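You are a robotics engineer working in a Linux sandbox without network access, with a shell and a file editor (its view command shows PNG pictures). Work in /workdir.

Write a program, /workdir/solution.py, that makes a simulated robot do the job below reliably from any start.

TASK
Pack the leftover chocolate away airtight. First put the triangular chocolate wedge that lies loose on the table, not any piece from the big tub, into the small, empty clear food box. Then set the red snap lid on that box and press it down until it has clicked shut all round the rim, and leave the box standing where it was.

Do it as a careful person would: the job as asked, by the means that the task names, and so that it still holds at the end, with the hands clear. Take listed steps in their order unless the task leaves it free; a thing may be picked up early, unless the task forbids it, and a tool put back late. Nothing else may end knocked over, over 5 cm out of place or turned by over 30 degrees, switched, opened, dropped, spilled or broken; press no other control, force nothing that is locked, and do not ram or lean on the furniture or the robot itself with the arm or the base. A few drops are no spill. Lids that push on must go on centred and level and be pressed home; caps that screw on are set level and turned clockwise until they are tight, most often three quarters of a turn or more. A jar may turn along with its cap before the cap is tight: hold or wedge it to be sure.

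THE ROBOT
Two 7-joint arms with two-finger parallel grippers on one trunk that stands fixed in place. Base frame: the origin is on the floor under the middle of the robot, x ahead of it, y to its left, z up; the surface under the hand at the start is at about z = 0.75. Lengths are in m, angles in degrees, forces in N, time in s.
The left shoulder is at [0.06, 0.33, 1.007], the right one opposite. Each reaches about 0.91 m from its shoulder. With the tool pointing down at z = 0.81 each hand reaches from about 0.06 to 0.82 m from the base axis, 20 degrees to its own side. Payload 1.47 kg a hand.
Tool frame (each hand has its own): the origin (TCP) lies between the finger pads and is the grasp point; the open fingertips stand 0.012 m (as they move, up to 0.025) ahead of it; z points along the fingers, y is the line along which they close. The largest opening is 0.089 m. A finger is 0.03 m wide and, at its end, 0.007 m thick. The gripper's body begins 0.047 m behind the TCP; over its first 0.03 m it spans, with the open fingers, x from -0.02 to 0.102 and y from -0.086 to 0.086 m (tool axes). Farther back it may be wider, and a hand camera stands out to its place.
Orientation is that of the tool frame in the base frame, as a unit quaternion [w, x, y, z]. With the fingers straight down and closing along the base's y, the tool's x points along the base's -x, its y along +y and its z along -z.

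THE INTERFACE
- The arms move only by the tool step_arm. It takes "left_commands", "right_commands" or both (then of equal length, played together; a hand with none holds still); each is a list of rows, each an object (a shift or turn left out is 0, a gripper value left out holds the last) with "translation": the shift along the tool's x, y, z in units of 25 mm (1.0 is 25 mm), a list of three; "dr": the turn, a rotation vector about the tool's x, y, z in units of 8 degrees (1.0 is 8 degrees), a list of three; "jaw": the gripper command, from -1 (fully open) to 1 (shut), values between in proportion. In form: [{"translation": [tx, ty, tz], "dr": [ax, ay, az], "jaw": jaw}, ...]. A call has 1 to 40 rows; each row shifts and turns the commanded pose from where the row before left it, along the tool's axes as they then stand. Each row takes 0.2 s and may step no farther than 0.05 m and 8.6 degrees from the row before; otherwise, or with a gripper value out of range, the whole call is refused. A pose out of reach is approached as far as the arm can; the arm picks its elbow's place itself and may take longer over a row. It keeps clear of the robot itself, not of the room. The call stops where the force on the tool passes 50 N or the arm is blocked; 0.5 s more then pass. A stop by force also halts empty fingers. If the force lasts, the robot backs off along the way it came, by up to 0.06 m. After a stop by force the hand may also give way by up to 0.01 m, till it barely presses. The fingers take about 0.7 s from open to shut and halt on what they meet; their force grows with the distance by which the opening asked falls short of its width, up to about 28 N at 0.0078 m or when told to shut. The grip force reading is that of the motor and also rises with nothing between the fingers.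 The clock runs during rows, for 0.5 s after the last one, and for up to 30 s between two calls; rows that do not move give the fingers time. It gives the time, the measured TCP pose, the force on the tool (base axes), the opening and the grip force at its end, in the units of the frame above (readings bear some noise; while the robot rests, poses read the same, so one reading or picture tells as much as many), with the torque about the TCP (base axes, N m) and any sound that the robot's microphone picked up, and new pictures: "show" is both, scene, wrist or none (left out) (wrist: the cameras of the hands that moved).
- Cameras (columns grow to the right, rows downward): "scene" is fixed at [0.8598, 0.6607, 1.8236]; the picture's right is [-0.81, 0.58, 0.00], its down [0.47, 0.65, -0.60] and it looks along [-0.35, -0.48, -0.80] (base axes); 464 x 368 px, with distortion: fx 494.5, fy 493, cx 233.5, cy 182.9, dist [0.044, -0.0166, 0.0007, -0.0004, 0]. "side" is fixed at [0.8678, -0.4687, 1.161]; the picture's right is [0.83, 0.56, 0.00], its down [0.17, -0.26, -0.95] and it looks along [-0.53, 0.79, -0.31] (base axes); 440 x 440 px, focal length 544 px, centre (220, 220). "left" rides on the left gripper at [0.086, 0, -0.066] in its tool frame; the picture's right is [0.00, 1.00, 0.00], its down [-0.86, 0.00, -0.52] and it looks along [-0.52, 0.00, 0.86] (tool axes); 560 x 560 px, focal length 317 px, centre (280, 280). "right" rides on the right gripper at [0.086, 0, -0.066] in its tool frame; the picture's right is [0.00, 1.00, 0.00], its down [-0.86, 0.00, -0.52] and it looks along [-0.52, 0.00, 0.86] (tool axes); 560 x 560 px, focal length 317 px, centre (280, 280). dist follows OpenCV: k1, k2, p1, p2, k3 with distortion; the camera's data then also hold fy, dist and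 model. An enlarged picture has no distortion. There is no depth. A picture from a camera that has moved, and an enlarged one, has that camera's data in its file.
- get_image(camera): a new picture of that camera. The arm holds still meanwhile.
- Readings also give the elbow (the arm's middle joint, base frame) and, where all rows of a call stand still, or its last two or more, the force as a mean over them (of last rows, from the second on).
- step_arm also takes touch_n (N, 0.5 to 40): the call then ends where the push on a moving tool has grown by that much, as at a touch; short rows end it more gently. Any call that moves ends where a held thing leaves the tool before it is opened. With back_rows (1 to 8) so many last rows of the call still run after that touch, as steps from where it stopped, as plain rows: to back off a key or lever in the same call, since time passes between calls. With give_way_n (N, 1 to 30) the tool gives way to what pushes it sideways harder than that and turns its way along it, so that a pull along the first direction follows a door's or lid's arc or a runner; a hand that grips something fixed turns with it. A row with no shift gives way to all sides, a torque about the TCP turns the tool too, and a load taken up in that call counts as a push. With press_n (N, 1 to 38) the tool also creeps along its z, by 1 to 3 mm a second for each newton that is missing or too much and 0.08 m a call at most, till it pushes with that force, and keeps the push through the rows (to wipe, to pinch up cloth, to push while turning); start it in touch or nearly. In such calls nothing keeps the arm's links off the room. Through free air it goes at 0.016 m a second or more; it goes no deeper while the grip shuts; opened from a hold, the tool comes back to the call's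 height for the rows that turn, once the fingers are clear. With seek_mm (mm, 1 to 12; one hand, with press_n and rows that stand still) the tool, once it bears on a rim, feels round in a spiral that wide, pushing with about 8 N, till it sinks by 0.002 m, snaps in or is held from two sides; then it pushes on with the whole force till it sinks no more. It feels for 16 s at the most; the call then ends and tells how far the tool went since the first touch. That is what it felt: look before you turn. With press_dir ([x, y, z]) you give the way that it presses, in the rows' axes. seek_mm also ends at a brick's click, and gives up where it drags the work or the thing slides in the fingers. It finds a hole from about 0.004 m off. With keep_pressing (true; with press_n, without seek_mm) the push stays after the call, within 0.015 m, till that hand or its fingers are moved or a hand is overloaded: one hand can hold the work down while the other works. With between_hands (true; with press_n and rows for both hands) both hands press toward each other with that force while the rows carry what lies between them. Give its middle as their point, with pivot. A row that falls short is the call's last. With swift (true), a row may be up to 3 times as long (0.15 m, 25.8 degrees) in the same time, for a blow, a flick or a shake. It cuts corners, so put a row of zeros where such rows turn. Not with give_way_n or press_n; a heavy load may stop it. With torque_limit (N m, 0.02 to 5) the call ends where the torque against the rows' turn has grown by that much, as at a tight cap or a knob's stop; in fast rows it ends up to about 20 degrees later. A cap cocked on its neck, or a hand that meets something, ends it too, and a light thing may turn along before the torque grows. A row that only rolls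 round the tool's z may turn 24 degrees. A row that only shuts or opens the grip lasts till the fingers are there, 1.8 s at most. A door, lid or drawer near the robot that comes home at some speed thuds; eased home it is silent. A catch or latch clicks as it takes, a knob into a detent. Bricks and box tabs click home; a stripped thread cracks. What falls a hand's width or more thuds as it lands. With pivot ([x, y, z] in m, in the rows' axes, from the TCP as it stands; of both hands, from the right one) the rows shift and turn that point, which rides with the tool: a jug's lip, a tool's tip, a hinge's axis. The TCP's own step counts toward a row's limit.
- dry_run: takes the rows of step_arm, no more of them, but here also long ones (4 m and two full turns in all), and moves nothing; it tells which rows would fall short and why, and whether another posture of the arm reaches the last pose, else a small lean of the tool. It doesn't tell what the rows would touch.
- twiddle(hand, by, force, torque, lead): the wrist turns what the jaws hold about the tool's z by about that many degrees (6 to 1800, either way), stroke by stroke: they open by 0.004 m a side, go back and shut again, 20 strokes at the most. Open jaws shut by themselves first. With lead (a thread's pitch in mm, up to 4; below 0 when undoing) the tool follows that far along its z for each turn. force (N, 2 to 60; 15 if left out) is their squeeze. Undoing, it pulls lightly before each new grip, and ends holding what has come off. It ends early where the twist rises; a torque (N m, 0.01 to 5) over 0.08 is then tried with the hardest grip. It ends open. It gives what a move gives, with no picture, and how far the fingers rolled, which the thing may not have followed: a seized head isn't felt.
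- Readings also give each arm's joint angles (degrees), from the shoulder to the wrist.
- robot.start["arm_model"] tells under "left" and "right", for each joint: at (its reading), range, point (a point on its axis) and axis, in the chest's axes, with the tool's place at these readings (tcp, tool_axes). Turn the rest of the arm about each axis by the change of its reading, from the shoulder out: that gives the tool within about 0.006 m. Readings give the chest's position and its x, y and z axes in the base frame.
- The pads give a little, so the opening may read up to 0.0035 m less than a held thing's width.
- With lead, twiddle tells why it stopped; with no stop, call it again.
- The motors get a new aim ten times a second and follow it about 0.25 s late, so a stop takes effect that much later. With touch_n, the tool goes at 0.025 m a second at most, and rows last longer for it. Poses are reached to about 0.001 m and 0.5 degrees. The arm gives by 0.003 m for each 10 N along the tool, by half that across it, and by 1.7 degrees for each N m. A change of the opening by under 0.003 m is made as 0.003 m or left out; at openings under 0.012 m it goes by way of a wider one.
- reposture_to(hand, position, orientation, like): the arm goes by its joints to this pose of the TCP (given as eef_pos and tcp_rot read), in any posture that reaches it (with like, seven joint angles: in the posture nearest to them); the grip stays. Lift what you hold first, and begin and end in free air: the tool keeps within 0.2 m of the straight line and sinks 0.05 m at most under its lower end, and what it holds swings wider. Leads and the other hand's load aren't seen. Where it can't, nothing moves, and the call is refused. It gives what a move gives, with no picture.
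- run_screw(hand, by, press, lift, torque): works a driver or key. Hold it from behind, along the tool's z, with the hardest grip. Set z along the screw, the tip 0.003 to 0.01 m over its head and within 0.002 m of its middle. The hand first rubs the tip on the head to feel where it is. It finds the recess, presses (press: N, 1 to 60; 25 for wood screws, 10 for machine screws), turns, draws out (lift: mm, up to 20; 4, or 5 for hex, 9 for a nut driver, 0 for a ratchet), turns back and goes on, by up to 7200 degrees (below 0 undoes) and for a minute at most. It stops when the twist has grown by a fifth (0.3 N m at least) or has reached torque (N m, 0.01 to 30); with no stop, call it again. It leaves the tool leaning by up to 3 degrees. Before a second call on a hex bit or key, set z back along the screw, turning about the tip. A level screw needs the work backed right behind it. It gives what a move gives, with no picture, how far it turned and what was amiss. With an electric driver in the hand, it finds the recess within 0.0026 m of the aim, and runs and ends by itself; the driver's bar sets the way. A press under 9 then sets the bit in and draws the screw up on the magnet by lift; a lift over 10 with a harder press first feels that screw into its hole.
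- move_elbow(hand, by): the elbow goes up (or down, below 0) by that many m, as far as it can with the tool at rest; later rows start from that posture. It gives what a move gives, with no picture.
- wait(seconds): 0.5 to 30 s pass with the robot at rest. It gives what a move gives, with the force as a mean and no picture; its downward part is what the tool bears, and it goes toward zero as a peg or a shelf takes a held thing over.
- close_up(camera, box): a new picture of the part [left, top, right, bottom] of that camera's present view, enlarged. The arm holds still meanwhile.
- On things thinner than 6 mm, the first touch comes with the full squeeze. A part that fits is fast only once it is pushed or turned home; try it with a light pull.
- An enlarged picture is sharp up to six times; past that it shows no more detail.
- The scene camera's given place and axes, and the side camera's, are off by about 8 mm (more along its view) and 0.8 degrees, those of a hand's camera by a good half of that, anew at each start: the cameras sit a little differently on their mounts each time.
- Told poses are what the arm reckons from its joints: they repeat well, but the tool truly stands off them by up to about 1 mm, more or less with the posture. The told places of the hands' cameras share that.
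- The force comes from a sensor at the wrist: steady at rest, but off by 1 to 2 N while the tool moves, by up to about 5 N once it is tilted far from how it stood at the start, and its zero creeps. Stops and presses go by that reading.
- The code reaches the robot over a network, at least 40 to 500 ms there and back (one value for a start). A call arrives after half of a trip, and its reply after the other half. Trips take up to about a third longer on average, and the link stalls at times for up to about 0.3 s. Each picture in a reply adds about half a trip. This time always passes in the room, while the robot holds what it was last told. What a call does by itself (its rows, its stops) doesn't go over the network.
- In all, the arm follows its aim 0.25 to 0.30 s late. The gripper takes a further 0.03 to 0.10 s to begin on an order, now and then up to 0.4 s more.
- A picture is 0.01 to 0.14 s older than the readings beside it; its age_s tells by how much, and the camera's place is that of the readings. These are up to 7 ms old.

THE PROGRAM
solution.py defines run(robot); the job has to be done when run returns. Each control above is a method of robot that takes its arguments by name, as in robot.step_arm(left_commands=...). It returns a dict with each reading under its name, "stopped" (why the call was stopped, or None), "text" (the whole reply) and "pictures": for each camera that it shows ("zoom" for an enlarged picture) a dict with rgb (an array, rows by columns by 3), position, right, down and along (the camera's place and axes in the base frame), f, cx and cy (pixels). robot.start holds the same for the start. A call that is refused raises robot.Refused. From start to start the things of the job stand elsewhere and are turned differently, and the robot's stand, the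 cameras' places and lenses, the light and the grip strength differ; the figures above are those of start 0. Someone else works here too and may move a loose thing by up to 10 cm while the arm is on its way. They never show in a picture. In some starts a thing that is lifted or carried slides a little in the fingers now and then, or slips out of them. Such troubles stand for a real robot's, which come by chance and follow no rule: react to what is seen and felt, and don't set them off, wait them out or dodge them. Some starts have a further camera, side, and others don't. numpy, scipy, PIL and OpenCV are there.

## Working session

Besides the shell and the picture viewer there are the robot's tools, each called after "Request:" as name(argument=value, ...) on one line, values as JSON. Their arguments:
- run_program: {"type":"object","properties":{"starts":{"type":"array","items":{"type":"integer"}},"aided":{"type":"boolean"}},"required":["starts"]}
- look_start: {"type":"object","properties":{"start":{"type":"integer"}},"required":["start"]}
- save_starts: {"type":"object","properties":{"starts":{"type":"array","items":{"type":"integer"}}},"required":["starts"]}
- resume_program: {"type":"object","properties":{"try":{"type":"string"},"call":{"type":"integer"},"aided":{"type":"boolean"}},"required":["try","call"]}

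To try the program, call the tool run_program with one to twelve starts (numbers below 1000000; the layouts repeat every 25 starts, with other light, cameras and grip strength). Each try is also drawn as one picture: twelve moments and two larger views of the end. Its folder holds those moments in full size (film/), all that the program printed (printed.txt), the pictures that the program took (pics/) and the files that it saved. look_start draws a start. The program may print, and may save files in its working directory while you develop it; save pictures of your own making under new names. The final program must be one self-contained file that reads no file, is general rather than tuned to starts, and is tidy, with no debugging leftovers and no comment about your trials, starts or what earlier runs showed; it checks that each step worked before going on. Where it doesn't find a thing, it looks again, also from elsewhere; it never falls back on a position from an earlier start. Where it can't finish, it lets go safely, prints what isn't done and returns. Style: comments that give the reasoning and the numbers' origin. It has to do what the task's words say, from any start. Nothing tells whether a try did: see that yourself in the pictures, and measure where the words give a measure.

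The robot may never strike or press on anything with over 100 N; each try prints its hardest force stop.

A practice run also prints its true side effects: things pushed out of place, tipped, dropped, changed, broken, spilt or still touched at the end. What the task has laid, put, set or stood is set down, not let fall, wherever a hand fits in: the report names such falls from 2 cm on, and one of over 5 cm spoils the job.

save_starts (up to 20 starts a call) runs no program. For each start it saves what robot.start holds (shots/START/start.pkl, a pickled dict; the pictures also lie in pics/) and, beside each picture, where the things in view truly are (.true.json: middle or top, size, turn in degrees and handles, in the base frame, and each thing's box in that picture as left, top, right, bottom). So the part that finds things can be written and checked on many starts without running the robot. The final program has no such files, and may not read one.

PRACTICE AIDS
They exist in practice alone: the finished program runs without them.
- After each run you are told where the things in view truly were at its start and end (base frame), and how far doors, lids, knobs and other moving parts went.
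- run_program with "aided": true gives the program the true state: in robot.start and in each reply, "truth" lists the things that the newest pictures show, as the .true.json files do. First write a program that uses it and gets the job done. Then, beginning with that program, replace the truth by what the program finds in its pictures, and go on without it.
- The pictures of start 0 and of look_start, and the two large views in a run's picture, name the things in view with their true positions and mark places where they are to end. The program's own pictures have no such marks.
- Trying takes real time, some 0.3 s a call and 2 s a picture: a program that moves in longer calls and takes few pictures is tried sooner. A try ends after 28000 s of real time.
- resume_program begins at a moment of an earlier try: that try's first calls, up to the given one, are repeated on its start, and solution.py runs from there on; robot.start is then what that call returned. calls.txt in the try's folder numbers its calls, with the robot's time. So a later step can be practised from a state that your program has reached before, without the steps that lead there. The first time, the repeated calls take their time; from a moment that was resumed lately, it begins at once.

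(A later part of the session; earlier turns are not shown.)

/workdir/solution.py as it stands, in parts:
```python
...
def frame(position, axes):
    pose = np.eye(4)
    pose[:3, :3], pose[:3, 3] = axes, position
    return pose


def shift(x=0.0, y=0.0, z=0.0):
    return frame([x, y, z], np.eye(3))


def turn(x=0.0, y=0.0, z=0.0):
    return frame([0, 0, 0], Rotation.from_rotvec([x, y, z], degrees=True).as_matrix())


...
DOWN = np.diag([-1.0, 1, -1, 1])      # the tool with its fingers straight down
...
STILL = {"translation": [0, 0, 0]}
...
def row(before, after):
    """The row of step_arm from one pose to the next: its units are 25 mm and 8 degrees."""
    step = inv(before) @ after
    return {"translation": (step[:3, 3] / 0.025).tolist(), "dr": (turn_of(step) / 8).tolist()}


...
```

```bash
cd /workdir && for r in 072_start2026 071_start2024 064_start1003; do echo $r; tail -46 runs/$r/calls.txt | awk '{printf "%s:%s:%s ",$1,$2,substr($4,1,1)}'; echo; done; grep -A12 "^press" runs/068_start240/log.txt | head -14 | cut -c1-150; grep -h -B2 "heard" runs/068_*/log.txt | grep -v "^--" | cut -c1-150 | head -24
```

```text
072_start2026
45:102.8:s 46:103.0:g 47:105.9:s 48:112.4:s 49:112.5:g 50:114.0:s 51:116.8:s 52:118.5:s 53:119.8:s 54:122.0:s 55:123.5:s 56:123.6:g 57:124.7:s 58:126.0:s 59:127.6:s 60:129.1:s 61:130.9:s 62:131.1:g 63:132.9:s 64:134.6:s 65:134.7:g 66:137.2:s 67:145.9:s 68:146.7:s 69:149.4:s 70:151.7:s 71:152.7:s 72:154.0:s 73:155.2:s 74:155.4:g 75:158.1:s 76:165.8:s 77:168.4:s 78:170.7:s 79:171.7:s 80:173.0:s 81:174.5:s 82:174.6:g 83:177.4:s 84:185.8:s 85:188.5:s 86:190.8:s 87:192.1:s 88:194.0:s 89:194.1:g 90:197.5:s 
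071_start2024
52:113.7:s 53:113.7:g 54:116.8:s 55:122.6:s 56:122.6:g 57:123.8:s 58:126.6:s 59:128.2:s 60:129.4:s 61:131.7:s 62:133.1:s 63:133.1:g 64:134.2:s 65:135.4:s 66:137.0:s 67:138.4:s 68:140.2:s 69:140.2:g 70:142.0:s 71:143.7:s 72:143.8:g 73:146.4:s 74:154.0:s 75:156.6:s 76:158.8:s 77:160.0:s 78:164.8:s 79:166.2:s 80:169.8:s 81:169.9:g 82:172.3:s 83:180.8:s 84:183.4:s 85:185.6:s 86:186.6:s 87:187.8:s 88:189.2:s 89:189.2:g 90:191.9:s 91:200.1:s 92:202.7:s 93:204.9:s 94:206.1:s 95:207.7:s 96:207.7:g 97:211.4:s 
064_start1003
54:131.9:g 55:135.1:s 56:140.0:s 57:140.3:g 58:141.7:s 59:144.8:s 60:146.6:s 61:148.1:s 62:150.3:s 63:152.0:s 64:152.3:g 65:153.7:s 66:155.2:s 67:157.0:s 68:158.6:s 69:163.2:s 70:163.5:g 71:165.7:s 72:167.7:s 73:168.0:g 74:170.8:s 75:179.4:s 76:182.3:s 77:184.7:s 78:186.0:s 79:187.5:s 80:189.1:s 81:189.4:g 82:192.7:s 83:193.8:s 84:202.6:s 85:203.9:s 86:206.8:s 87:209.2:s 88:210.4:s 89:211.9:s 90:213.6:s 91:213.8:g 92:216.9:s 93:225.5:s 94:228.4:s 95:230.9:s 96:232.3:s 97:234.3:s 98:234.7:g 99:239.4:s 
press t=128.3 left 0
     mv 2 d [ 0.2 -0.1 -0.1] off [ 1.1 -1.4  0.6] [ 0.36  0.22 -0.24]  at [0.4796 0.2274 1.0058] w 0.0 Fz 0.5 t 130.4
     mv 5 d [  52.7  -12.1 -125.9] off [1.1 0.  0.2] [0.13 0.24 0.08]  at [0.5323 0.2153 0.8799] w 0.0 Fz -0.3 t 132.0
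 v17 confirm lid seen 0.82 sup 1.00 col 1.00 at [0.5312 0.2147 0.7916] yaw -175.8 tilt 0.4 err [-0.9 -0.4 -1.1] 0.2 truetilt 0 
     mv 9 d [  0.1  -0.8 -35.7] off [1.6 0.1 0.1] [ 0.47  0.2  -0.16]  at [0.5324 0.2145 0.8442] w 0.0 Fz -0.1 t 134.7
  feel False t=134.7 z 0.8442 short -0.1 F [0.3, 0.0, -0.1] w 0.0
     mv 39 d [ 0.2 -0.1 -4.9] off [2.4 0.1 3.6] [0.23 0.12 0.04]  at [0.5326 0.2144 0.8393] w 0.0 Fz 6.1 t 143.2
   heard t=145.9 snap
     mv 10 d [ 0.8 -0.2 -1.4] off [ 3.2 -0.1  2.2] [ 0.33 -0.01  0.04]  at [0.5334 0.2142 0.8379] w 0.0 Fz 21.1 t 145.9
     mv 8 d [-1.1  0.3 29. ] off [ -1.    0.2 -11. ] [-0.1   0.13 -0.  ]  at [0.5323 0.2145 0.8669] w 0.0 Fz 0.2 t 148.1
press t=148.1 left 0.045
     mv 2 d [ 0.   0.  -0.2] off [ -1.    0.2 -11.2] [-0.09  0.24 -0.  ]  at [0.5323 0.2145 0.8667] w 0.0 Fz -0.1 t 149.2
     mv 3 d [-0.4 -0.1 13.2] off [ -1.3   0.1 -11.3] [-0.1   0.13 -0.  ]  at [0.5319 0.2144 0.8799] w 0.0 Fz 0.2 t 150.4
     mv 3 d [-45.6  -3.4  -0.1] off [ -1.2  -0.2 -11.4] [0.16 0.32 0.05]  at [0.4863 0.211  0.8798] w 0.0 Fz 0.0 t 151.7
  feel False t=155.0 z 0.8432 short -0.4 F [0.3, 0.3, 0.1] w 0.0
     mv 37 d [ 0.2 -0.2 -4.1] off [0.8 0.6 4.1] [-0.26 -0.1  -0.08]  at [0.4599 0.285  0.8391] w 0.0 Fz 6.2 t 163.1
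   heard t=165.8 snap
  feel False t=503.0 z 0.8428 short -0.6 F [0.3, -0.3, 0.6] w 0.0
     mv 36 d [ 0.8 -0.4 -2.6] off [-0.3 -1.3  4.6] [-0.   -0.51  0.28]  at [0.6247 0.2022 0.8402] w 0.0 Fz 9.5 t 511.0
   heard t=513.9 snap
  feel False t=199.9 z 0.8439 short 0.4 F [-0.2, 0.1, 0.0] w 0.0
     mv 41 d [ 0.5  0.  -4.5] off [-0.1  1.1  3.9] [-0.62  0.17 -0.2 ]  at [0.5301 0.0412 0.8394] w 0.0 Fz 5.8 t 209.5
   heard t=212.2 snap
  feel False t=174.0 z 0.8429 short -0.1 F [0.0, 0.1, -0.1] w 0.0
     mv 39 d [ 0.5  0.1 -3.6] off [ 1.1 -0.6  4.8] [0.01 0.   0.25]  at [0.5165 0.1538 0.8393] w 0.0 Fz 7.5 t 182.7
   heard t=185.5 snap
  feel False t=165.3 z 0.8444 short 0.5 F [0.1, 0.0, -0.1] w 0.0
     mv 42 d [ 0.5 -0.1 -4.8] off [ 0.7 -1.   3.8] [ 0.22 -0.33 -0.02]  at [0.6414 0.187  0.8396] w 0.0 Fz 4.6 t 175.1
   heard t=177.8 snap
  feel False t=134.7 z 0.8442 short -0.1 F [0.3, 0.0, -0.1] w 0.0
     mv 39 d [ 0.2 -0.1 -4.9] off [2.4 0.1 3.6] [0.23 0.12 0.04]  at [0.5326 0.2144 0.8393] w 0.0 Fz 6.1 t 143.2
   heard t=145.9 snap
```

```bash
cd /workdir && cat > dev/probe.py <<'EOF'
import numpy as np
def run(robot):
    s = robot.start
    side = min(("left", "right"), key=lambda k: s[k + "_eef_pos"][2])
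    def say(tag, r):
        lid = [t['centre'] for t in (r.get('truth') or []) if t['name'] == 'lid']
        print(tag, r.get('t'), r.get('heard'), r.get('stopped'), r[side + '_eef_pos'], r[side + '_wrist_force'], lid)
    say('start', s)
    say('look', robot.get_image(camera=side))
    if s[side + '_gripper_width'] < 0.002 and s[side + "_eef_pos"][2] < 0.845:
        say('press', robot.step_arm(**{side + '_commands': [{"translation": [0, 0, 0]}] * 10}, press_n=22))
        say('look', robot.get_image(camera=side))
EOF
cp dev/probe.py solution.py
```

```text
(no output)
```

Request:
resume_program(try="072_start2026", call=67, aided=true)

```text
start 2026: the program crashed; ended at 146 s after 1 calls; force stops 0; side effects: food box/cap is still touched; picture: runs/074_start2026/film.png
truly, at the start (base frame, m): chocolate wedge middle [0.627, 0.454, 0.761], turned -30.0 degrees; food box middle [0.594, 0.235, 0.78], turned 159.0 degrees; lid middle [0.6, -0.104, 0.768], turned -90.0 degrees
truly, at the end (base frame, m): chocolate wedge middle [0.606, 0.239, 0.765], turned 53.0 degrees; food box middle [0.594, 0.235, 0.78], turned 159.0 degrees; lid middle [0.594, 0.235, 0.811], turned -21.0 degrees; chopping board middle [0.858, 0.275, 0.754], turned -93.0 degrees; gas knob middle [0.919, 0.243, 0.798], turned to 0.0 degrees (shut 0.0, open 170.0); cartridge lever middle [0.919, 0.187, 0.784], slid to 0.034 (shut 0.0, open 0.034); dessert spoon middle [0.878, 0.449, 0.764], turned -89.0 degrees; foil wrapper middle [0.918, 0.023, 0.751], its own corners [[0.869, 0.031, 0.751], [0.897, -0.022, 0.751], [0.967, 0.015, 0.75], [0.939, 0.068, 0.751]], 100% lying open; foil wrapper middle [0.921, 0.017, 0.751], its own corners [[0.871, 0.013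, 0.751], [0.911, -0.032, 0.751], [0.971, 0.02, 0.751], [0.932, 0.066, 0.751]], 100% lying open; foil wrapper middle [0.924, 0.015, 0.751], its own corners [[0.874, 0.017, 0.751], [0.908, -0.032, 0.751], [0.974, 0.012, 0.751], [0.94, 0.062, 0.751]], 100% lying open; filled mould middle [0.839, 0.575, 0.753], turned 2.0 degrees; label sheet middle [0.953, -0.016, 0.75], its own corners [[0.751, 0.128, 0.75], [0.757, -0.169, 0.751], [1.155, -0.161, 0.75], [1.149, 0.136, 0.75]], 100% lying open
truly, parts that move: gas knob turns from 0 (shut) to 170 (open) degrees: 0 at the start, 0 to 0 on the way, 0 at the end; cartridge lever slides from 0 (shut) to 34 (open) mm: 34 at the start, 34 to 34 on the way, 34 at the end
start 145.9 snap None [0.5954, 0.2349, 0.8395] [-1.8, 1.4, 5.9] [[0.594, 0.235, 0.811]]
Traceback (most recent call last):
  File "solution.py", line 9, in run
    say('look', robot.get_image(camera=side))
    ~~~^^^^^^^^^^^^^^^^^^^^^^^^^^^^^^^^^^^^^^
  File "solution.py", line 7, in say
    print(tag, r.get('t'), r.get('heard'), r.get('stopped'), r[side + '_eef_pos'], r[side + '_wrist_force'], lid)
                                                             ~^^^^^^^^^^^^^^^^^^^
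KeyError: 'left_eef_pos'
```

Request:
resume_program(try="071_start2024", call=74, aided=true)

```text
start 2024: the program crashed; ended at 154 s after 1 calls; force stops 0; side effects: food box/cap is still touched; picture: runs/075_start2024/film.png
truly, at the start (base frame, m): chocolate wedge middle [0.713, 0.294, 0.761], turned -175.0 degrees; food box middle [0.586, 0.129, 0.78], turned -148.0 degrees; lid middle [0.65, -0.093, 0.768], turned -90.0 degrees
truly, at the end (base frame, m): chocolate wedge middle [0.593, 0.137, 0.765], turned 106.0 degrees; food box middle [0.586, 0.128, 0.78], turned -148.0 degrees; lid middle [0.586, 0.128, 0.81], turned -148.0 degrees; chopping board middle [0.908, 0.275, 0.754], turned -93.0 degrees; cartridge lever middle [0.969, 0.187, 0.784], slid to 0.034 (shut 0.0, open 0.034); gas knob middle [0.969, 0.243, 0.798], turned to 0.0 degrees (shut 0.0, open 170.0); foil wrapper middle [0.968, 0.023, 0.751], its own corners [[0.919, 0.031, 0.751], [0.947, -0.022, 0.751], [1.017, 0.015, 0.75], [0.989, 0.068, 0.751]], 100% lying open; foil wrapper middle [0.971, 0.017, 0.751], its own corners [[0.921, 0.013, 0.751], [0.961, -0.032, 0.751], [1.021, 0.02, 0.751], [0.982, 0.066, 0.751]], 100% lying open; foil wrapper middle [0.974, 0.015, 0.751], its own corners [[0.924, 0.017, 0.751], [0.958, -0.032, 0.751], [1.024, 0.012, 0.751], [0.99, 0.062, 0.751]], 100% lying open
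truly, parts that move: cartridge lever slides from 0 (shut) to 34 (open) mm: 34 at the start, 34 to 34 on the way, 34 at the end; gas knob turns from 0 (shut) to 170 (open) degrees: 0 at the start, 0 to 0 on the way, 0 at the end; cartridge cover turns from 0 (shut) to 100 (open) degrees: -0 at the start, -0 to -0 on the way, -0 at the end; kitchen scale tare button slides from 0 (shut) to 2 (open) mm: -0 at the start, -0 to -0 on the way, -0 at the end
start 154.0 None None [0.5863, 0.129, 0.8392] [-0.6, -1.0, 5.1] [[0.586, 0.128, 0.81]]
Traceback (most recent call last):
  File "solution.py", line 9, in run
    say('look', robot.get_image(camera=side))
    ~~~^^^^^^^^^^^^^^^^^^^^^^^^^^^^^^^^^^^^^^
  File "solution.py", line 7, in say
    print(tag, r.get('t'), r.get('heard'), r.get('stopped'), r[side + '_eef_pos'], r[side + '_wrist_force'], lid)
                                                             ~^^^^^^^^^^^^^^^^^^^
KeyError: 'right_eef_pos'
```

Request:
resume_program(try="064_start1003", call=75, aided=true)

```text
start 1003: the program crashed; ended at 180 s after 1 calls; force stops 0; side effects: food box/cap is still touched; picture: runs/076_start1003/film.png
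truly, at the start (base frame, m): chocolate wedge middle [0.715, 0.282, 0.761], turned 116.0 degrees; food box middle [0.707, -0.056, 0.78], turned -82.0 degrees; lid middle [0.544, -0.2, 0.768], turned -90.0 degrees
truly, at the end (base frame, m): chocolate wedge middle [0.698, -0.047, 0.765], turned 163.0 degrees; food box middle [0.709, -0.055, 0.78], turned -82.0 degrees; lid middle [0.709, -0.055, 0.811], turned -82.0 degrees; label strip middle [0.902, -0.212, 0.751], its own corners [[0.85, -0.181, 0.75], [0.854, -0.249, 0.75], [0.954, -0.243, 0.75], [0.95, -0.175, 0.75]], 100% lying open; foil wrapper middle [0.968, 0.023, 0.751], its own corners [[0.919, 0.031, 0.751], [0.947, -0.022, 0.751], [1.017, 0.015, 0.75], [0.989, 0.068, 0.751]], 100% lying open; foil wrapper middle [0.974, 0.015, 0.751], its own corners [[0.924, 0.017, 0.751], [0.958, -0.032, 0.751], [1.024, 0.013, 0.751], [0.99, 0.062, 0.751]], 100% lying open; label sheet middle [1.003, -0.016, 0.75], its own corners [[0.801, 0.128, 0.75], [0.807, -0.169, 0.751], [1.205, -0.16, 0.75], [1.199, 0.137, 0.75]], 100% lying open; cartridge lever middle [0.969, 0.187, 0.784], slid to 0.034 (shut 0.0, open 0.034); chopping board middle [0.908, 0.275, 0.754], turned -93.0 degrees; gas knob middle [0.969, 0.243, 0.798], turned to 0.0 degrees (shut 0.0, open 170.0); kitchen scale middle [0.875, -0.44, 0.759], turned -90.0 degrees
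truly, parts that move: cartridge lever slides from 0 (shut) to 34 (open) mm: 34 at the start, 34 to 34 on the way, 34 at the end; gas knob turns from 0 (shut) to 170 (open) degrees: 0 at the start, 0 to 0 on the way, 0 at the end; cartridge cover turns from 0 (shut) to 100 (open) degrees: -0 at the start, -0 to -0 on the way, -0 at the end
start 179.4 snap None [0.7098, -0.0555, 0.8406] [-2.6, -1.1, 7.5] [[0.709, -0.056, 0.811]]
Traceback (most recent call last):
  File "solution.py", line 9, in run
    say('look', robot.get_image(camera=side))
    ~~~^^^^^^^^^^^^^^^^^^^^^^^^^^^^^^^^^^^^^^
  File "solution.py", line 7, in say
    print(tag, r.get('t'), r.get('heard'), r.get('stopped'), r[side + '_eef_pos'], r[side + '_wrist_force'], lid)
                                                             ~^^^^^^^^^^^^^^^^^^^
KeyError: 'right_eef_pos'
```

```bash
cd /workdir && cat > dev/probe_head.py <<'EOF'


def run(robot):
    s = robot.start
    side = min(("left", "right"), key=lambda k: s[k + "_eef_pos"][2])
    def pose(r):
        w, x, y, z = r[side + "_tcp_rot"]
        return frame(r[side + "_eef_pos"], Rotation.from_quat([x, y, z, w]).as_matrix())
    P = pose(s); R = {}
    def go(rows, tag='', **k):
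        r = R['r'] = robot.step_arm(**{side + '_commands': rows}, **k)
        if tag is not None: print(tag, r['t'], r.get('heard') or '', np.round(1000 * (pose(r) - P)[:3, 3], 1), r[side + '_wrist_force'], r['stopped'] and 'STOP' or '')
        return r
    def down(mm): return row(P, shift(z=-mm / 1000) @ P)
    def lid():
        t = [t for t in robot.get_image(camera=side).get('truth') or [] if t['name'] == 'lid']
        return t and t[0]
    experiment(go, down, lid, P, robot, side)
    go([down(-5)] * 8, None)
    print('final', lid()['centre'])
    H = shift(0.35, 0.5 if side == 'left' else -0.5, 1.05) @ turn(z=180) @ DOWN
    go([down(-20)] * 5, None)
    x, y, z, w = Rotation.from_matrix(H[:3, :3]).as_quat().tolist()
    robot.reposture_to(hand=side, position=H[:3, 3].tolist(), orientation=[w, x, y, z])
    robot.get_image(camera=side)
EOF
cat > dev/mkprobe.sh <<'EOF'
#!/bin/bash
cd /workdir; cat src/[1-3]_*.py dev/probe_head.py - > solution.py
EOF
chmod +x dev/mkprobe.sh; dev/mkprobe.sh <<'EOF'
def experiment(go, down, lid, P, robot, side):
    print(lid())
    go([down(0.22)] * 10)
    for _ in range(13):
        if go([down(0.22)] * 2).get('heard'): break
    go([STILL] * 10, 'press', press_n=22)
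EOF
```

```text
(no output)
```

Request:
resume_program(try="072_start2026", call=66, aided=true)

```text
start 2026: the program ran to its end; ended at 163 s after 21 calls; force stops 0; side effects: none; picture: runs/077_start2026/film.png
truly, at the start (base frame, m): chocolate wedge middle [0.627, 0.454, 0.761], turned -30.0 degrees; food box middle [0.594, 0.235, 0.78], turned 159.0 degrees; lid middle [0.6, -0.104, 0.768], turned -90.0 degrees
truly, at the end (base frame, m): chocolate wedge middle [0.607, 0.239, 0.765], turned 53.0 degrees; food box middle [0.595, 0.235, 0.78], turned 159.0 degrees; lid middle [0.595, 0.235, 0.809], turned -21.0 degrees
truly, parts that move: gas knob turns from 0 (shut) to 170 (open) degrees: 0 at the start, 0 to 0 on the way, 0 at the end; cartridge lever slides from 0 (shut) to 34 (open) mm: 34 at the start, 34 to 34 on the way, 34 at the end
{'name': 'lid', 'centre': [0.594, 0.235, 0.811], 'size': [0.17, 0.098, 0.017], 'yaw': -21.0, 'tilt': 0, 'foot_top_z': [0.802, 0.819]}
 140.1  [-0.1 -0.2 -2.1] [0.1, 0.5, 0.0] 
 141.2  [ 0.  -0.2 -1.9] [0.1, 0.5, -0.1] 
 142.2  [ 0.  -0.2 -2.8] [0.1, 0.2, 0.0] 
 143.3  [ 0.  -0.2 -2.7] [0.3, 0.3, 0.0] 
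 144.4  [ 0.  -0.2 -2.8] [0.2, 0.3, 0.0] 
 145.4  [-0.2 -0.2 -4.1] [-0.1, 0.4, 0.0] 
 146.5  [-0.2 -0.2 -3.9] [0.0, 0.4, 0.1] 
 147.6  [ 0.3 -0.4 -4.7] [0.1, 0.2, 0.4] 
 148.6  [ 0.2 -0.4 -4.7] [0.1, 0.2, 0.3] 
 149.7  [ 0.2 -0.4 -4.7] [0.2, 0.4, 0.5] 
 150.7  [ 0.4 -0.5 -4.8] [0.0, 0.4, 2.2] 
 151.8  [ 0.3 -0.5 -4.9] [0.1, 0.4, 2.4] 
 152.8  [ 0.4 -0.5 -5. ] [-0.4, 0.5, 4.2] 
 153.9  [ 0.5 -0.6 -5. ] [-0.3, 0.4, 4.1] 
press 156.5 snap [ 1.4 -0.3 -6.4] [-7.0, 1.5, 22.1] 
final [0.595, 0.235, 0.809]
```

Request:
resume_program(try="064_start1003", call=74, aided=true)

```text
start 1003: the program ran to its end; ended at 202 s after 21 calls; force stops 0; side effects: none; picture: runs/078_start1003/film.png
truly, at the start (base frame, m): chocolate wedge middle [0.715, 0.282, 0.761], turned 116.0 degrees; food box middle [0.707, -0.056, 0.78], turned -82.0 degrees; lid middle [0.544, -0.2, 0.768], turned -90.0 degrees
truly, at the end (base frame, m): chocolate wedge middle [0.697, -0.047, 0.765], turned 163.0 degrees; food box middle [0.709, -0.055, 0.78], turned -82.0 degrees
truly, parts that move: cartridge lever slides from 0 (shut) to 34 (open) mm: 34 at the start, 34 to 34 on the way, 34 at the end; gas knob turns from 0 (shut) to 170 (open) degrees: 0 at the start, 0 to 0 on the way, 0 at the end; cartridge cover turns from 0 (shut) to 100 (open) degrees: -0 at the start, -0 to -0 on the way, -0 at the end
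{'name': 'lid', 'centre': [0.708, -0.056, 0.811], 'size': [0.17, 0.098, 0.017], 'yaw': -82.0, 'tilt': 0, 'foot_top_z': [0.802, 0.819]}
 174.1  [-0.5  0.  -2.1] [-0.1, 0.0, 0.0] 
 175.3  [-0.5  0.  -2. ] [-0.2, 0.3, -0.1] 
 176.6  [-0.5  0.  -2. ] [-0.3, 0.2, 0.0] 
 177.8  [-0.4  0.  -2.6] [-0.2, 0.4, 0.7] 
 179.0  [-0.4  0.  -2.6] [0.0, 0.5, 0.8] 
 180.3  [-0.4  0.  -2.7] [-0.1, 0.4, 1.8] 
 181.6  [-0.4  0.  -2.7] [-0.1, 0.6, 2.1] 
 182.8  [-0.3  0.  -2.8] [-0.3, 0.1, 3.8] 
 184.0  [-0.3  0.1 -2.8] [-0.4, 0.4, 3.5] 
 185.3  [-0.1  0.1 -2.8] [-1.1, 0.0, 4.8] 
 186.6  [ 0.   0.2 -2.8] [-0.2, 0.1, 4.8] 
 187.8  [ 0.1  0.2 -2.8] [-0.2, 0.4, 4.8] 
 189.0  [ 0.3  0.3 -3.1] [-0.9, 0.1, 6.3] 
 190.3  [ 0.4  0.3 -3.1] [-0.9, 0.4, 5.7] 
press 193.1 snap [ 0.6  0.6 -4.7] [-3.7, -1.7, 21.0] 
final [0.709, -0.055, 0.809]
```

```bash
cd /workdir && dev/mkprobe.sh <<'EOF'
def experiment(go, down, lid, P, robot, side):
    go([down(0.22)] * 10, None)
    for _ in range(13): go([down(0.22)] * 2, None)
    for _ in range(14):
        r = go([down(0.3)] * 3); t = lid(); print('      lid', t['centre'][2], t['foot_top_z'])
        if r.get('heard'): break
    go([down(0.3)] * 6)
    for _ in range(5): go([down(-0.6)] * 5)
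EOF
```

```text
(no output)
```

Request:
resume_program(try="072_start2026", call=66, aided=true)

```text
start 2026: the program ran to its end; ended at 180 s after 39 calls; force stops 0; side effects: none; picture: runs/079_start2026/film.png
truly, at the start (base frame, m): chocolate wedge middle [0.627, 0.454, 0.761], turned -30.0 degrees; food box middle [0.594, 0.235, 0.78], turned 159.0 degrees; lid middle [0.6, -0.104, 0.768], turned -90.0 degrees
truly, at the end (base frame, m): chocolate wedge middle [0.606, 0.238, 0.765], turned 53.0 degrees; food box middle [0.594, 0.235, 0.78], turned 159.0 degrees; lid middle [0.594, 0.235, 0.809], turned -21.0 degrees
truly, parts that move: gas knob turns from 0 (shut) to 170 (open) degrees: 0 at the start, 0 to 0 on the way, 0 at the end; cartridge lever slides from 0 (shut) to 34 (open) mm: 34 at the start, 34 to 34 on the way, 34 at the end
 154.9  [ 0.4 -0.4 -5. ] [-1.6, 1.0, 5.8] 
      lid 0.81 [0.802, 0.819]
 156.5  [ 0.7 -0.4 -5.1] [-1.2, 1.6, 7.1] 
      lid 0.81 [0.802, 0.819]
 158.0  [ 0.7 -0.4 -5.1] [-1.2, 1.4, 7.1] 
      lid 0.81 [0.802, 0.819]
 159.4  [ 0.9 -0.5 -5.2] [-1.7, 1.8, 8.7] 
      lid 0.81 [0.802, 0.819]
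 160.8  [ 0.9 -0.5 -5.3] [-1.3, 1.0, 9.9] 
      lid 0.81 [0.802, 0.819]
 162.3  [ 1.  -0.5 -5.4] [-2.0, 1.1, 11.3] 
      lid 0.81 [0.802, 0.819]
 163.7 snap [ 0.7 -0.5 -6.2] [-3.2, 1.5, 12.2] 
      lid 0.809 [0.801, 0.818]
 165.7  [ 1.  -0.5 -6.2] [-3.9, 1.5, 15.1] 
 167.4  [ 1.1 -0.6 -6.1] [-1.3, 1.1, 9.9] 
 169.1  [ 1.1 -0.6 -6. ] [1.3, 0.5, 4.7] 
 170.7  [-0.1 -0.3 -6. ] [0.0, 0.6, 1.1] 
 172.4  [-0.1 -0.2 -3. ] [0.2, 0.0, 0.2] 
 174.1  [-0.4 -0.4 -0.2] [0.1, 0.2, -0.1] 
final [0.594, 0.235, 0.809]
```

```bash
cd /workdir && dev/mkprobe.sh <<'EOF'
def experiment(go, down, lid, P, robot, side):
    go([down(-9), STILL], None)
    go([down(21), down(-21), STILL], 'tap')
EOF
for r in runs/07[123]_*; do echo -n "${r:5}@"; awk 'NR>1 && $2-p>7 && $2-p<9.5 && q=="step_arm" && qq=="get_image" && p-pp<3.6 && $2>120 {print $1-1; exit} {pp=p;p=$2;qq=q;q=$4}' $r/calls.txt; done | tr '\n' ' '
```

```text
071_start2016@83 071_start2017@82 071_start2018@82 071_start2019@90 071_start2020@74 071_start2021@91 071_start2022@66 071_start2023@66 071_start2024@73 072_start2025@66 072_start2026@66 072_start2027@83 072_start2028@89 072_start2029@82 072_start2030@48 072_start2031@83 072_start2032@74 073_start2033@82 073_start2034@74 073_start2035@66 073_start2036@83 073_start2037@75 073_start2038@76 073_start2039@137 073_start2040@99 
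```

Request:
resume_program(try="072_start2026", call=66, aided=true)

```text
start 2026: the program ran to its end; ended at 146 s after 7 calls; force stops 0; side effects: none; picture: runs/080_start2026/film.png
truly, at the start (base frame, m): chocolate wedge middle [0.627, 0.454, 0.761], turned -30.0 degrees; food box middle [0.594, 0.235, 0.78], turned 159.0 degrees; lid middle [0.6, -0.104, 0.768], turned -90.0 degrees
truly, at the end (base frame, m): chocolate wedge middle [0.606, 0.239, 0.765], turned 53.0 degrees; food box middle [0.594, 0.235, 0.78], turned 159.0 degrees; lid middle [0.594, 0.235, 0.809], turned -21.0 degrees
truly, parts that move: gas knob turns from 0 (shut) to 170 (open) degrees: 0 at the start, 0 to 0 on the way, 0 at the end; cartridge lever slides from 0 (shut) to 34 (open) mm: 34 at the start, 34 to 34 on the way, 34 at the end
tap 139.6 snap [-0.5 -0.2  9.1] [0.6, 0.5, 0.0] 
final [0.594, 0.235, 0.809]
```

Request:
resume_program(try="064_start1003", call=74, aided=true)

```text
start 1003: the program ran to its end; ended at 182 s after 7 calls; force stops 0; side effects: none; picture: runs/081_start1003/film.png
truly, at the start (base frame, m): chocolate wedge middle [0.715, 0.282, 0.761], turned 116.0 degrees; food box middle [0.707, -0.056, 0.78], turned -82.0 degrees; lid middle [0.544, -0.2, 0.768], turned -90.0 degrees
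truly, at the end (base frame, m): chocolate wedge middle [0.697, -0.047, 0.765], turned 163.0 degrees; food box middle [0.709, -0.056, 0.78], turned -82.0 degrees
truly, parts that move: cartridge lever slides from 0 (shut) to 34 (open) mm: 34 at the start, 34 to 34 on the way, 34 at the end; gas knob turns from 0 (shut) to 170 (open) degrees: 0 at the start, 0 to 0 on the way, 0 at the end
tap 173.4 snap [-0.5 -0.2  8.2] [-0.2, 0.2, 0.0] 
final [0.709, -0.056, 0.809]
```

```bash
cd /workdir && cp final_071.py solution.py && diff -r src src_071 && echo same && wc -l solution.py && cat dev/mkprobe.sh && cat src/5_job.py
```

```text
same
1394 solution.py
#!/bin/bash
cd /workdir; cat src/[1-3]_*.py dev/probe_head.py - > solution.py


# ----------------------------------------------------------------------------------------- the job

ATTEMPTS = 30   # steps in all; the job takes three if nothing goes wrong
PRESSES = (22, 30, 38)   # harder and harder till the lid clicks; push fits take up to 30 N
PATIENCE = 4    # so often in a row may the same thing go wrong, slips aside
# Points of the table to look down on: (hand, x, y, spin).  The first two see all that the hands reach,
# the others see it again from elsewhere.
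STATIONS = ((0, 0.58, 0.33, 180), (1, 0.58, -0.12, 180), (1, 0.62, 0.08, 150), (0, 0.62, 0.12, 210),
            (0, 0.55, 0.55, 150), (1, 0.5, -0.35, 210), (0, 0.45, 0.2, 120), (1, 0.42, 0.0, 240))


def top_of(thing, place):
    return carried(place, [0, 0, thing.top])


def flat(place):
    """The same place and heading, level on the table."""
    return shift(*place[:2, 3], TABLE) @ turn(z=bearing(place[:3, 0]))


def seated(lid):
    """Whether the lid is down round the rim: with its skirt on the rim it would lie 9 mm higher."""
    heights = carried(lid, rounded_loop(*LID_SIZE, 0))[:, 2] - TABLE - SEATED
    return not overturned(lid) and -0.009 < heights.min() and heights.max() < 0.0045


class Job:
    def __init__(self, robot):
        self.robot, self.hands = robot, [Hand(robot, side) for side in ("left", "right")]
        self.hand = self.hands[0]
        self.stations = itertools.cycle(STATIONS)
        self.places = {}       # where each thing was last seen
        self.origins = {}      # where each thing was first seen
        self.tried = []        # tool poses at which a grip has been tried
        self.source = None     # the tool pose at which the load was taken
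        self.handled = set()   # things that have been taken, and may since lie any way up
        self.unsure = False    # whether the lid may have moved in a setback
        self.packed = self.shut = False

    def use(self, hand):
        """One hand works at a time."""
        for other in self.hands:
            if other is not hand:
                other.park()
        self.hand = hand

    # ---- finding things

    def view_of(self, target, distance, spin=180, lean=0, radius=0.0):
        """A picture of the target, or None if the working hand cannot look at it so."""
        pose = self.hand.viewpoint(target, distance, spin, lean)
        if pose is None:
            return None
        self.hand.travel(pose)
        return self.hand.look(target if radius else None, radius)

    def survey(self, *things):
        """Look over the table till all these things have a known place.

        Each survey goes on from where the last one ended, so that a misleading view is not repeated."""
        for count in range(len(STATIONS)):
            missing = [thing for thing in things if thing not in self.places]
            if not missing:
                return
            index, x, y, spin = next(self.stations)
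            self.use(self.hands[index])
            view = self.view_of(np.array([x, y, TABLE]), 0.45, spin)
            for thing in missing if view else []:
                sighting = locate(view, thing, (x, y), 0.3, fallen=thing in self.handled)
                # A thing that is partly hidden or cut off may be fitted the wrong way round, and a poor
                # match is taken only if three views have shown nothing better.
                if sighting and sighting.seen > 0.85 and (sighting.support >= 0.8 or count >= 3):
                    self.places[thing] = sighting.pose
                    self.origins.setdefault(thing, sighting.pose)
        for thing in things:
            if thing not in self.places:
                raise Setback(f"the {thing.name} is nowhere to be seen")

    def inspect(self, thing):
        """Look at the thing from close by, and follow it if it has been moved."""
        for distance, spin in ((0.28, 180), (0.33, 150), (0.33, 210)):
            target = top_of(thing, self.places[thing])
            view = self.view_of(target, distance, spin)
            sighting = view and locate(view, thing, target, ROAM, fallen=thing in self.handled)
            if sighting:
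                self.places[thing] = sighting.pose
                if sighting.seen > 0.85:
                    return view, sighting
        del self.places[thing]
        raise Setback(f"the {thing.name} is not where it was seen")

    def confirm(self, view, thing, tolerance):
        """Refine the thing's place in a close picture; it must still be where it was."""
        sighting = fit([view], thing, self.places[thing], thing.freedom)
        moves = carried(sighting.pose, thing.parts[0]) - carried(self.places[thing], thing.parts[0])
        if not convincing(sighting, 0.3) or norm(moves, axis=1).mean() > tolerance:
            raise Setback(f"the {thing.name} has moved")
        self.places[thing] = sighting.pose

    def calibrate(self, thing):
        """Find the working camera's true place: only with that do views from three sides agree."""
        eye = self.hand.eye
        view, sighting = self.inspect(thing)
        views = [view]
        for spin, lean in ((110, 20), (250, 20)):
            eye.mount = sighting.mount
            view = self.view_of(top_of(thing, sighting.pose), 0.24, spin, lean, 0.115)
            if view:
                views.append(view)
                sighting = fit(views, thing, sighting.pose, thing.freedom, 0.011)
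                if not convincing(sighting):
                    break
        if len(views) < 2 or not convincing(sighting):
            eye.mount = np.eye(4)
            raise Setback(f"the views of the {thing.name} do not agree")
        eye.mount, eye.doubt, self.places[thing] = sighting.mount, CALIBRATED, sighting.pose

    # ---- taking and leaving

    def plan(self, thing, hands):
        origin = flat(self.origins[LID]) if thing is LID else self.places[WEDGE]
        return (plan_move(hands, thing, self.places, self.tried)
                or plan_relay(hands, self.hands, thing, self.places, self.tried, origin))

    def take(self, thing):
        """Take the thing in the hand that suits best.  Returns the plan for it."""
        # A lid that has fallen on the box hides it; it then reaches higher than the rim.
        hidden = LID in self.handled and carried(self.places[LID], LID.parts[0])[:, 2].max() > TABLE + RIM - 0.01
        if hidden:
            self.places.setdefault(BOX, flat(self.places[LID]))
        self.survey(BOX, LID, thing)
        # Such a lid has no known height, so it makes a poor gauge for a camera that is not yet calibrated.
        preferred = [hand for hand in self.hands if hidden and hand.eye.doubt is CALIBRATED]
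        plan = self.plan(thing, preferred) or self.plan(thing, self.hands)
        if not plan:
            self.places = {BOX: self.places[BOX]} if hidden else {}
            raise Setback(f"no hand can bring the {thing.name} to the box")
        hand = plan.hand
        self.use(hand)
        if hand.eye.doubt is MOUNTED:
            self.calibrate(LID if hidden else BOX)
        self.inspect(thing)
        plan = self.plan(thing, [hand])
        if not plan:
            raise Setback(f"the {thing.name} is out of the {hand.side} hand's reach")
        grip = plan.grip
        hand.grip(grip.opening)
        hand.travel(self.places[thing] @ grip.pose @ shift(z=-HOVER))
        self.confirm(hand.look(), thing, 0.008)

        tool = self.places[thing] @ grip.pose
        by_border = thing is LID and not overturned(self.places[LID])
        self.tried.append(tool)
        if not by_border:
            hand.feel(tool)
        elif not hand.feel(tool @ shift(z=-0.007), 0.004):
            # A lid that leans on the box gives way before the touch is felt: there the depth grows try by try.
            tries = sum(norm((earlier - tool)[:3, 3]) < 0.065 for earlier in self.tried)
            hand.feel(tool @ shift(z=min(0.0015 * tries, 0.006) if hidden else 0.006), 0.001)
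        if (inv(hand.pose) @ tool)[2, 3] > 0.008:
            raise Setback(f"the fingers did not get down round the {thing.name}")
        if by_border:
            # A finger that still bore on the panel would tip the lid over its tabs in closing.
            hand.ease_off()
        self.confirm(hand.look(), thing, 0.006)
        # Shut in one go, the fingers would flick the light lid's shallow border out from between them.
        hand.grip(*np.linspace(grip.opening, max(grip.width + 0.001, 0.013), 5)[1:], 0)
        if abs(hand.opening - grip.width) > (0.008 if thing is WEDGE else 0.004):
            hand.grip(grip.opening)
            raise Setback(f"the grip on the {thing.name} is wrong")
        self.handled.add(thing)
        hand.load = Load(thing, grip.settle @ inv(hand.pose) @ self.places[thing], hand.opening)
        self.source = hand.pose
        if norm(turn_of(grip.settle)) > 1:
            # Friction may keep the lid from swinging square in the pads.
            self.look_past_load()
        return plan

    def carry(self, tool):
        self.hand.move(tool, via=route(self.hand, tool, self.places))

    def look_past_load(self):
        """A picture that tells how the load now sits in the fingers, with the load masked out.

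        It may have slid down the pads, or swung about their tips."""
        hand = self.hand
        view, (thing, held, width) = hand.look(), hand.load
        tips = shift(*carried(inv(held), [0, 0, fingertip(width)]))
        swings = [size * way for size in (8, 16, 24) for way in np.array([(1, 0), (-1, 0), (0, 1), (0, -1)])]
        for reach, swing in [(0.005, (0, 0)), (0.012, (0, 0))] + [(0.012, swing) for swing in swings]:
            sighting = fit([view], thing, hand.pose @ held @ tips @ turn(*swing) @ inv(tips), FREE, reach)
            if convincing(sighting, 0.3):
                hand.load = Load(thing, inv(hand.pose) @ sighting.pose, width)
                view.hide(thing.parts, sighting.pose, 0.002)
                return view
        raise Setback(f"the {thing.name} has shifted too far in the fingers")

    def aim(self, spot):
        """Carry the load up to the box and see both in one picture.  Returns where the load is to go."""
        hand, thing = self.hand, self.hand.load.thing
        for _ in range(4):
            held = hand.load.pose
            for tool in standoffs(hand, spot, held) if thing is LID else [lifted(thing, spot, HIGH) @ inv(held)]:
                self.carry(tool)
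                sighting = follow(self.look_past_load(), BOX, self.places[BOX])
                if sighting:
                    break
            else:
                break
            moved, self.places[BOX] = apart(sighting.pose, self.places[BOX]), sighting.pose
            _, held, width = hand.load
            found = best_spot(hand, thing, hand.pose, held, spots(thing, sighting.pose, hand.pose, held, width))
            if not found:
                break
            spot = found[0]
            if moved < 0.008:
                return spot
        del self.places[BOX]
        raise Setback("the box is no longer in sight or in reach")

    def let_go(self):
        """Open the fingers just enough, and draw them out upward.

        The arm is sprung by up to 2 mm after a touch; with that left in it, the opening fingers would
        drag the light things along."""
        hand, (thing, held, width) = self.hand, self.hand.load
        self.places[thing] = hand.pose @ held
        hand.move(shift(z=0.002) @ hand.pose)
        hand.load = None
        hand.grip(width + SPARE)
        # A lid that was stood on edge has sunk against the fingers, which must draw right out from under it.
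        hand.move(hand.pose @ shift(z=-0.07 if thing is LID and slant(self.places[LID]) > 45 else -0.01), 0.003)
        hand.rise()

    def set_down(self, place=None):
        """Lower the load, at that place or else right where it is, till it rests on something."""
        hand, (thing, held, _) = self.hand, self.hand.load
        if place is not None:
            self.carry(lifted(thing, place, HIGH) @ inv(held))
        hand.feel(lifted(thing, hand.pose @ held, TABLE - 0.008) @ inv(held), 0.004)
        self.let_go()
        self.inspect(thing)

    # ---- the three steps

    def pack_wedge(self):
        if WEDGE in self.handled and self.check_wedge():
            return
        plan = self.take(WEDGE)
        if plan.relay:
            return self.set_down(plan.spot)
        hand, spot = self.hand, plan.spot
        for _ in range(3):
            spot = self.aim(spot)
            held = hand.load.pose
            hand.move(lifted(WEDGE, spot, HIGH) @ inv(held))
            hand.feel(shift(z=-0.005) @ spot @ inv(held))
            # It meets the floor early if it has slid down the pads, by 0.019 at the most; stopped
            # higher than that, it has met the rim.
            if (hand.pose @ held)[2, 3] - spot[2, 3] < 0.019:
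                return self.let_go()
        raise Setback("the wedge does not go into the box")

    def check_wedge(self):
        """Look whether the wedge lies in the box.

        Seen through the wall, the table top is as tan as the wedge, so a match counts only if all its
        corners are within the rim."""
        self.survey(BOX)
        view, box = self.inspect(BOX)
        sighting = locate(view, WEDGE, box.pose[:2, 3], 0.07, TABLE + BOX_FLOOR, fallen=True)
        if sighting:
            corners = carried(inv(box.pose) @ sighting.pose, WEDGE.parts[0])
            self.packed = np.all(np.abs(corners[:, :2]) < BOX_ROOM[1] + 0.003)
        return self.packed

    def lay_lid(self):
        plan = self.take(LID)
        if plan.relay:
            return self.set_down(plan.spot)
        hand, spot = self.hand, plan.spot
        for _ in range(5):
            spot = self.aim(spot)
            self.hook_on(spot)
            self.look_past_load()
            if seated(hand.pose @ hand.load.pose):
                self.let_go()
                return self.inspect(LID)
        raise Setback("the lid does not go onto the box")

    def hook_on(self, spot):
        """Lay the lid on as one does by hand: hook the pinched side over the rim, pull it home, which
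        squares the light box up with it, then let the far side down.  This allows for 2 mm of error."""
        hand, held = self.hand, self.hand.load.pose
        side = np.sign(inv(held)[1, 3])
        hinge = shift(0, side * RIM_SIZE[1], SKIRT_FOOT)

        def tool(outward, height, roll):
            return spot @ shift(0, side * outward, height) @ hinge @ turn(x=-side * roll) @ inv(hinge) @ inv(held)

        # Seated, the skirt overlaps the rim by 9 mm; 6 mm higher it hooks by 3 mm.  The way ends just over
        # the seat, since a push on one side could jam the lid short of home.
        hand.move(tool(0.002, HIGH - TABLE - SEATED, 7))
        for pose in (tool(0.002, 0.012, 7), tool(0.002, 0.006, 7), tool(-0.0012, 0.006, 7), tool(-0.001, 0.005, 0),
                     tool(-0.0006, 0.001, 0)):
            if hand.feel(pose, 0.002 if pose[2, 3] < hand.pose[2, 3] - 0.015 else 0.0012, 1):
                break

    def clicked(self):
        return any(hand.clicked for hand in self.hands)

    def press_lid(self):
        """Press the middle of the panel with the shut fingers, then each end, where the tabs are.

        The lid is shut if it has clicked and lies down all round the rim."""
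        for along in (0, 0.045, -0.045):
            self.press(along)
        self.inspect(LID)
        self.shut = self.clicked() and seated(self.places[LID])
        if not self.shut:
            raise Setback("the lid is not shut all round")

    def press(self, along):
        point = carried(self.places[LID], [along, 0, PANEL])
        for back, hand in itertools.product((0, 12, 24), sorted(self.hands, key=lambda hand: hand is not self.hand)):
            tool = (shift(*point) @ turn(z=hand.arm.azimuth(point)) @ turn(y=-back) @ turn(z=180) @ DOWN
                    @ shift(z=-fingertip(0)))
            if hand.arm.reaches(at_height(tool, CLEAR), tool):
                break
        else:
            raise Setback("no hand reaches the lid")
        self.use(hand)
        hand.grip(0)
        hand.travel(at_height(tool, CLEAR))
        self.confirm(hand.look(), LID, 0.015)
        if hand.feel(shift(z=0.0035) @ tool, 0.004):
            raise Setback("the lid lies too high")
        # A lid that is dabbed at catches a millimetre short of home.  So the fingers come on at 1 mm a
        # second, without a bounce, and the push then only grows.
        hand.play(hand.rows(hand.pose, shift(z=-0.005) @ tool, 0.00022, 1))
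        for force in PRESSES:
            hand.play([STILL] * 10, press_n=force, press_dir=(-tool[2, :3]).tolist())
            if self.clicked():
                break
        # The arm is sprung by up to 0.025 m.
        hand.play([row(tool, shift(z=0.005) @ tool)] * 8)

    # ---- the whole

    def get_clear(self):
        """Lay what is still held back where it came from, and rise.  If that has failed once, the load
        goes straight down."""
        if self.hand.load:
            source, self.source = self.source, None
            self.set_down(None if source is None else source @ self.hand.load.pose)
        self.hand.rise()

    def step(self):
        """Do whatever comes next."""
        self.get_clear()
        if not self.packed:
            return self.pack_wedge()
        if self.unsure:
            self.unsure = False
            self.inspect(LID)
        self.survey(LID)
        # A lid that has clicked is never pulled at again: the box would come up with it.
        return self.press_lid() if self.clicked() or seated(self.places[LID]) else self.lay_lid()

    def attempt(self, action):
        """Tells what went wrong in the action, if anything did."""
        try:
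            action()
        except (Setback, self.robot.Refused) as setback:
            print(f"Setback: {setback}.")
            if isinstance(setback, Slip):
                self.places[setback.thing] = at_height(setback.pose, TABLE)
            self.unsure = self.packed and LID in self.places
            return setback
        return None

    def work(self):
        troubles = []
        for _ in range(ATTEMPTS):
            setback = self.attempt(self.step)
            troubles = troubles + [str(setback)] if setback and not isinstance(setback, Slip) else []
            if self.shut or (troubles and troubles.count(troubles[-1]) == PATIENCE):
                break
        for _ in range(PATIENCE):
            if not (self.attempt(self.get_clear) or self.attempt(self.hand.park)):
                break


def run(robot):
    job = Job(robot)
    job.work()
    if job.shut:
        print("Done: the wedge is in the box and the lid has clicked shut.")
    elif job.packed:
        print("Not done: the wedge is in the box, but the lid is not snapped shut on it.")
    else:
        print("Not done: the wedge is not in the box, and the lid is not on it.")
```

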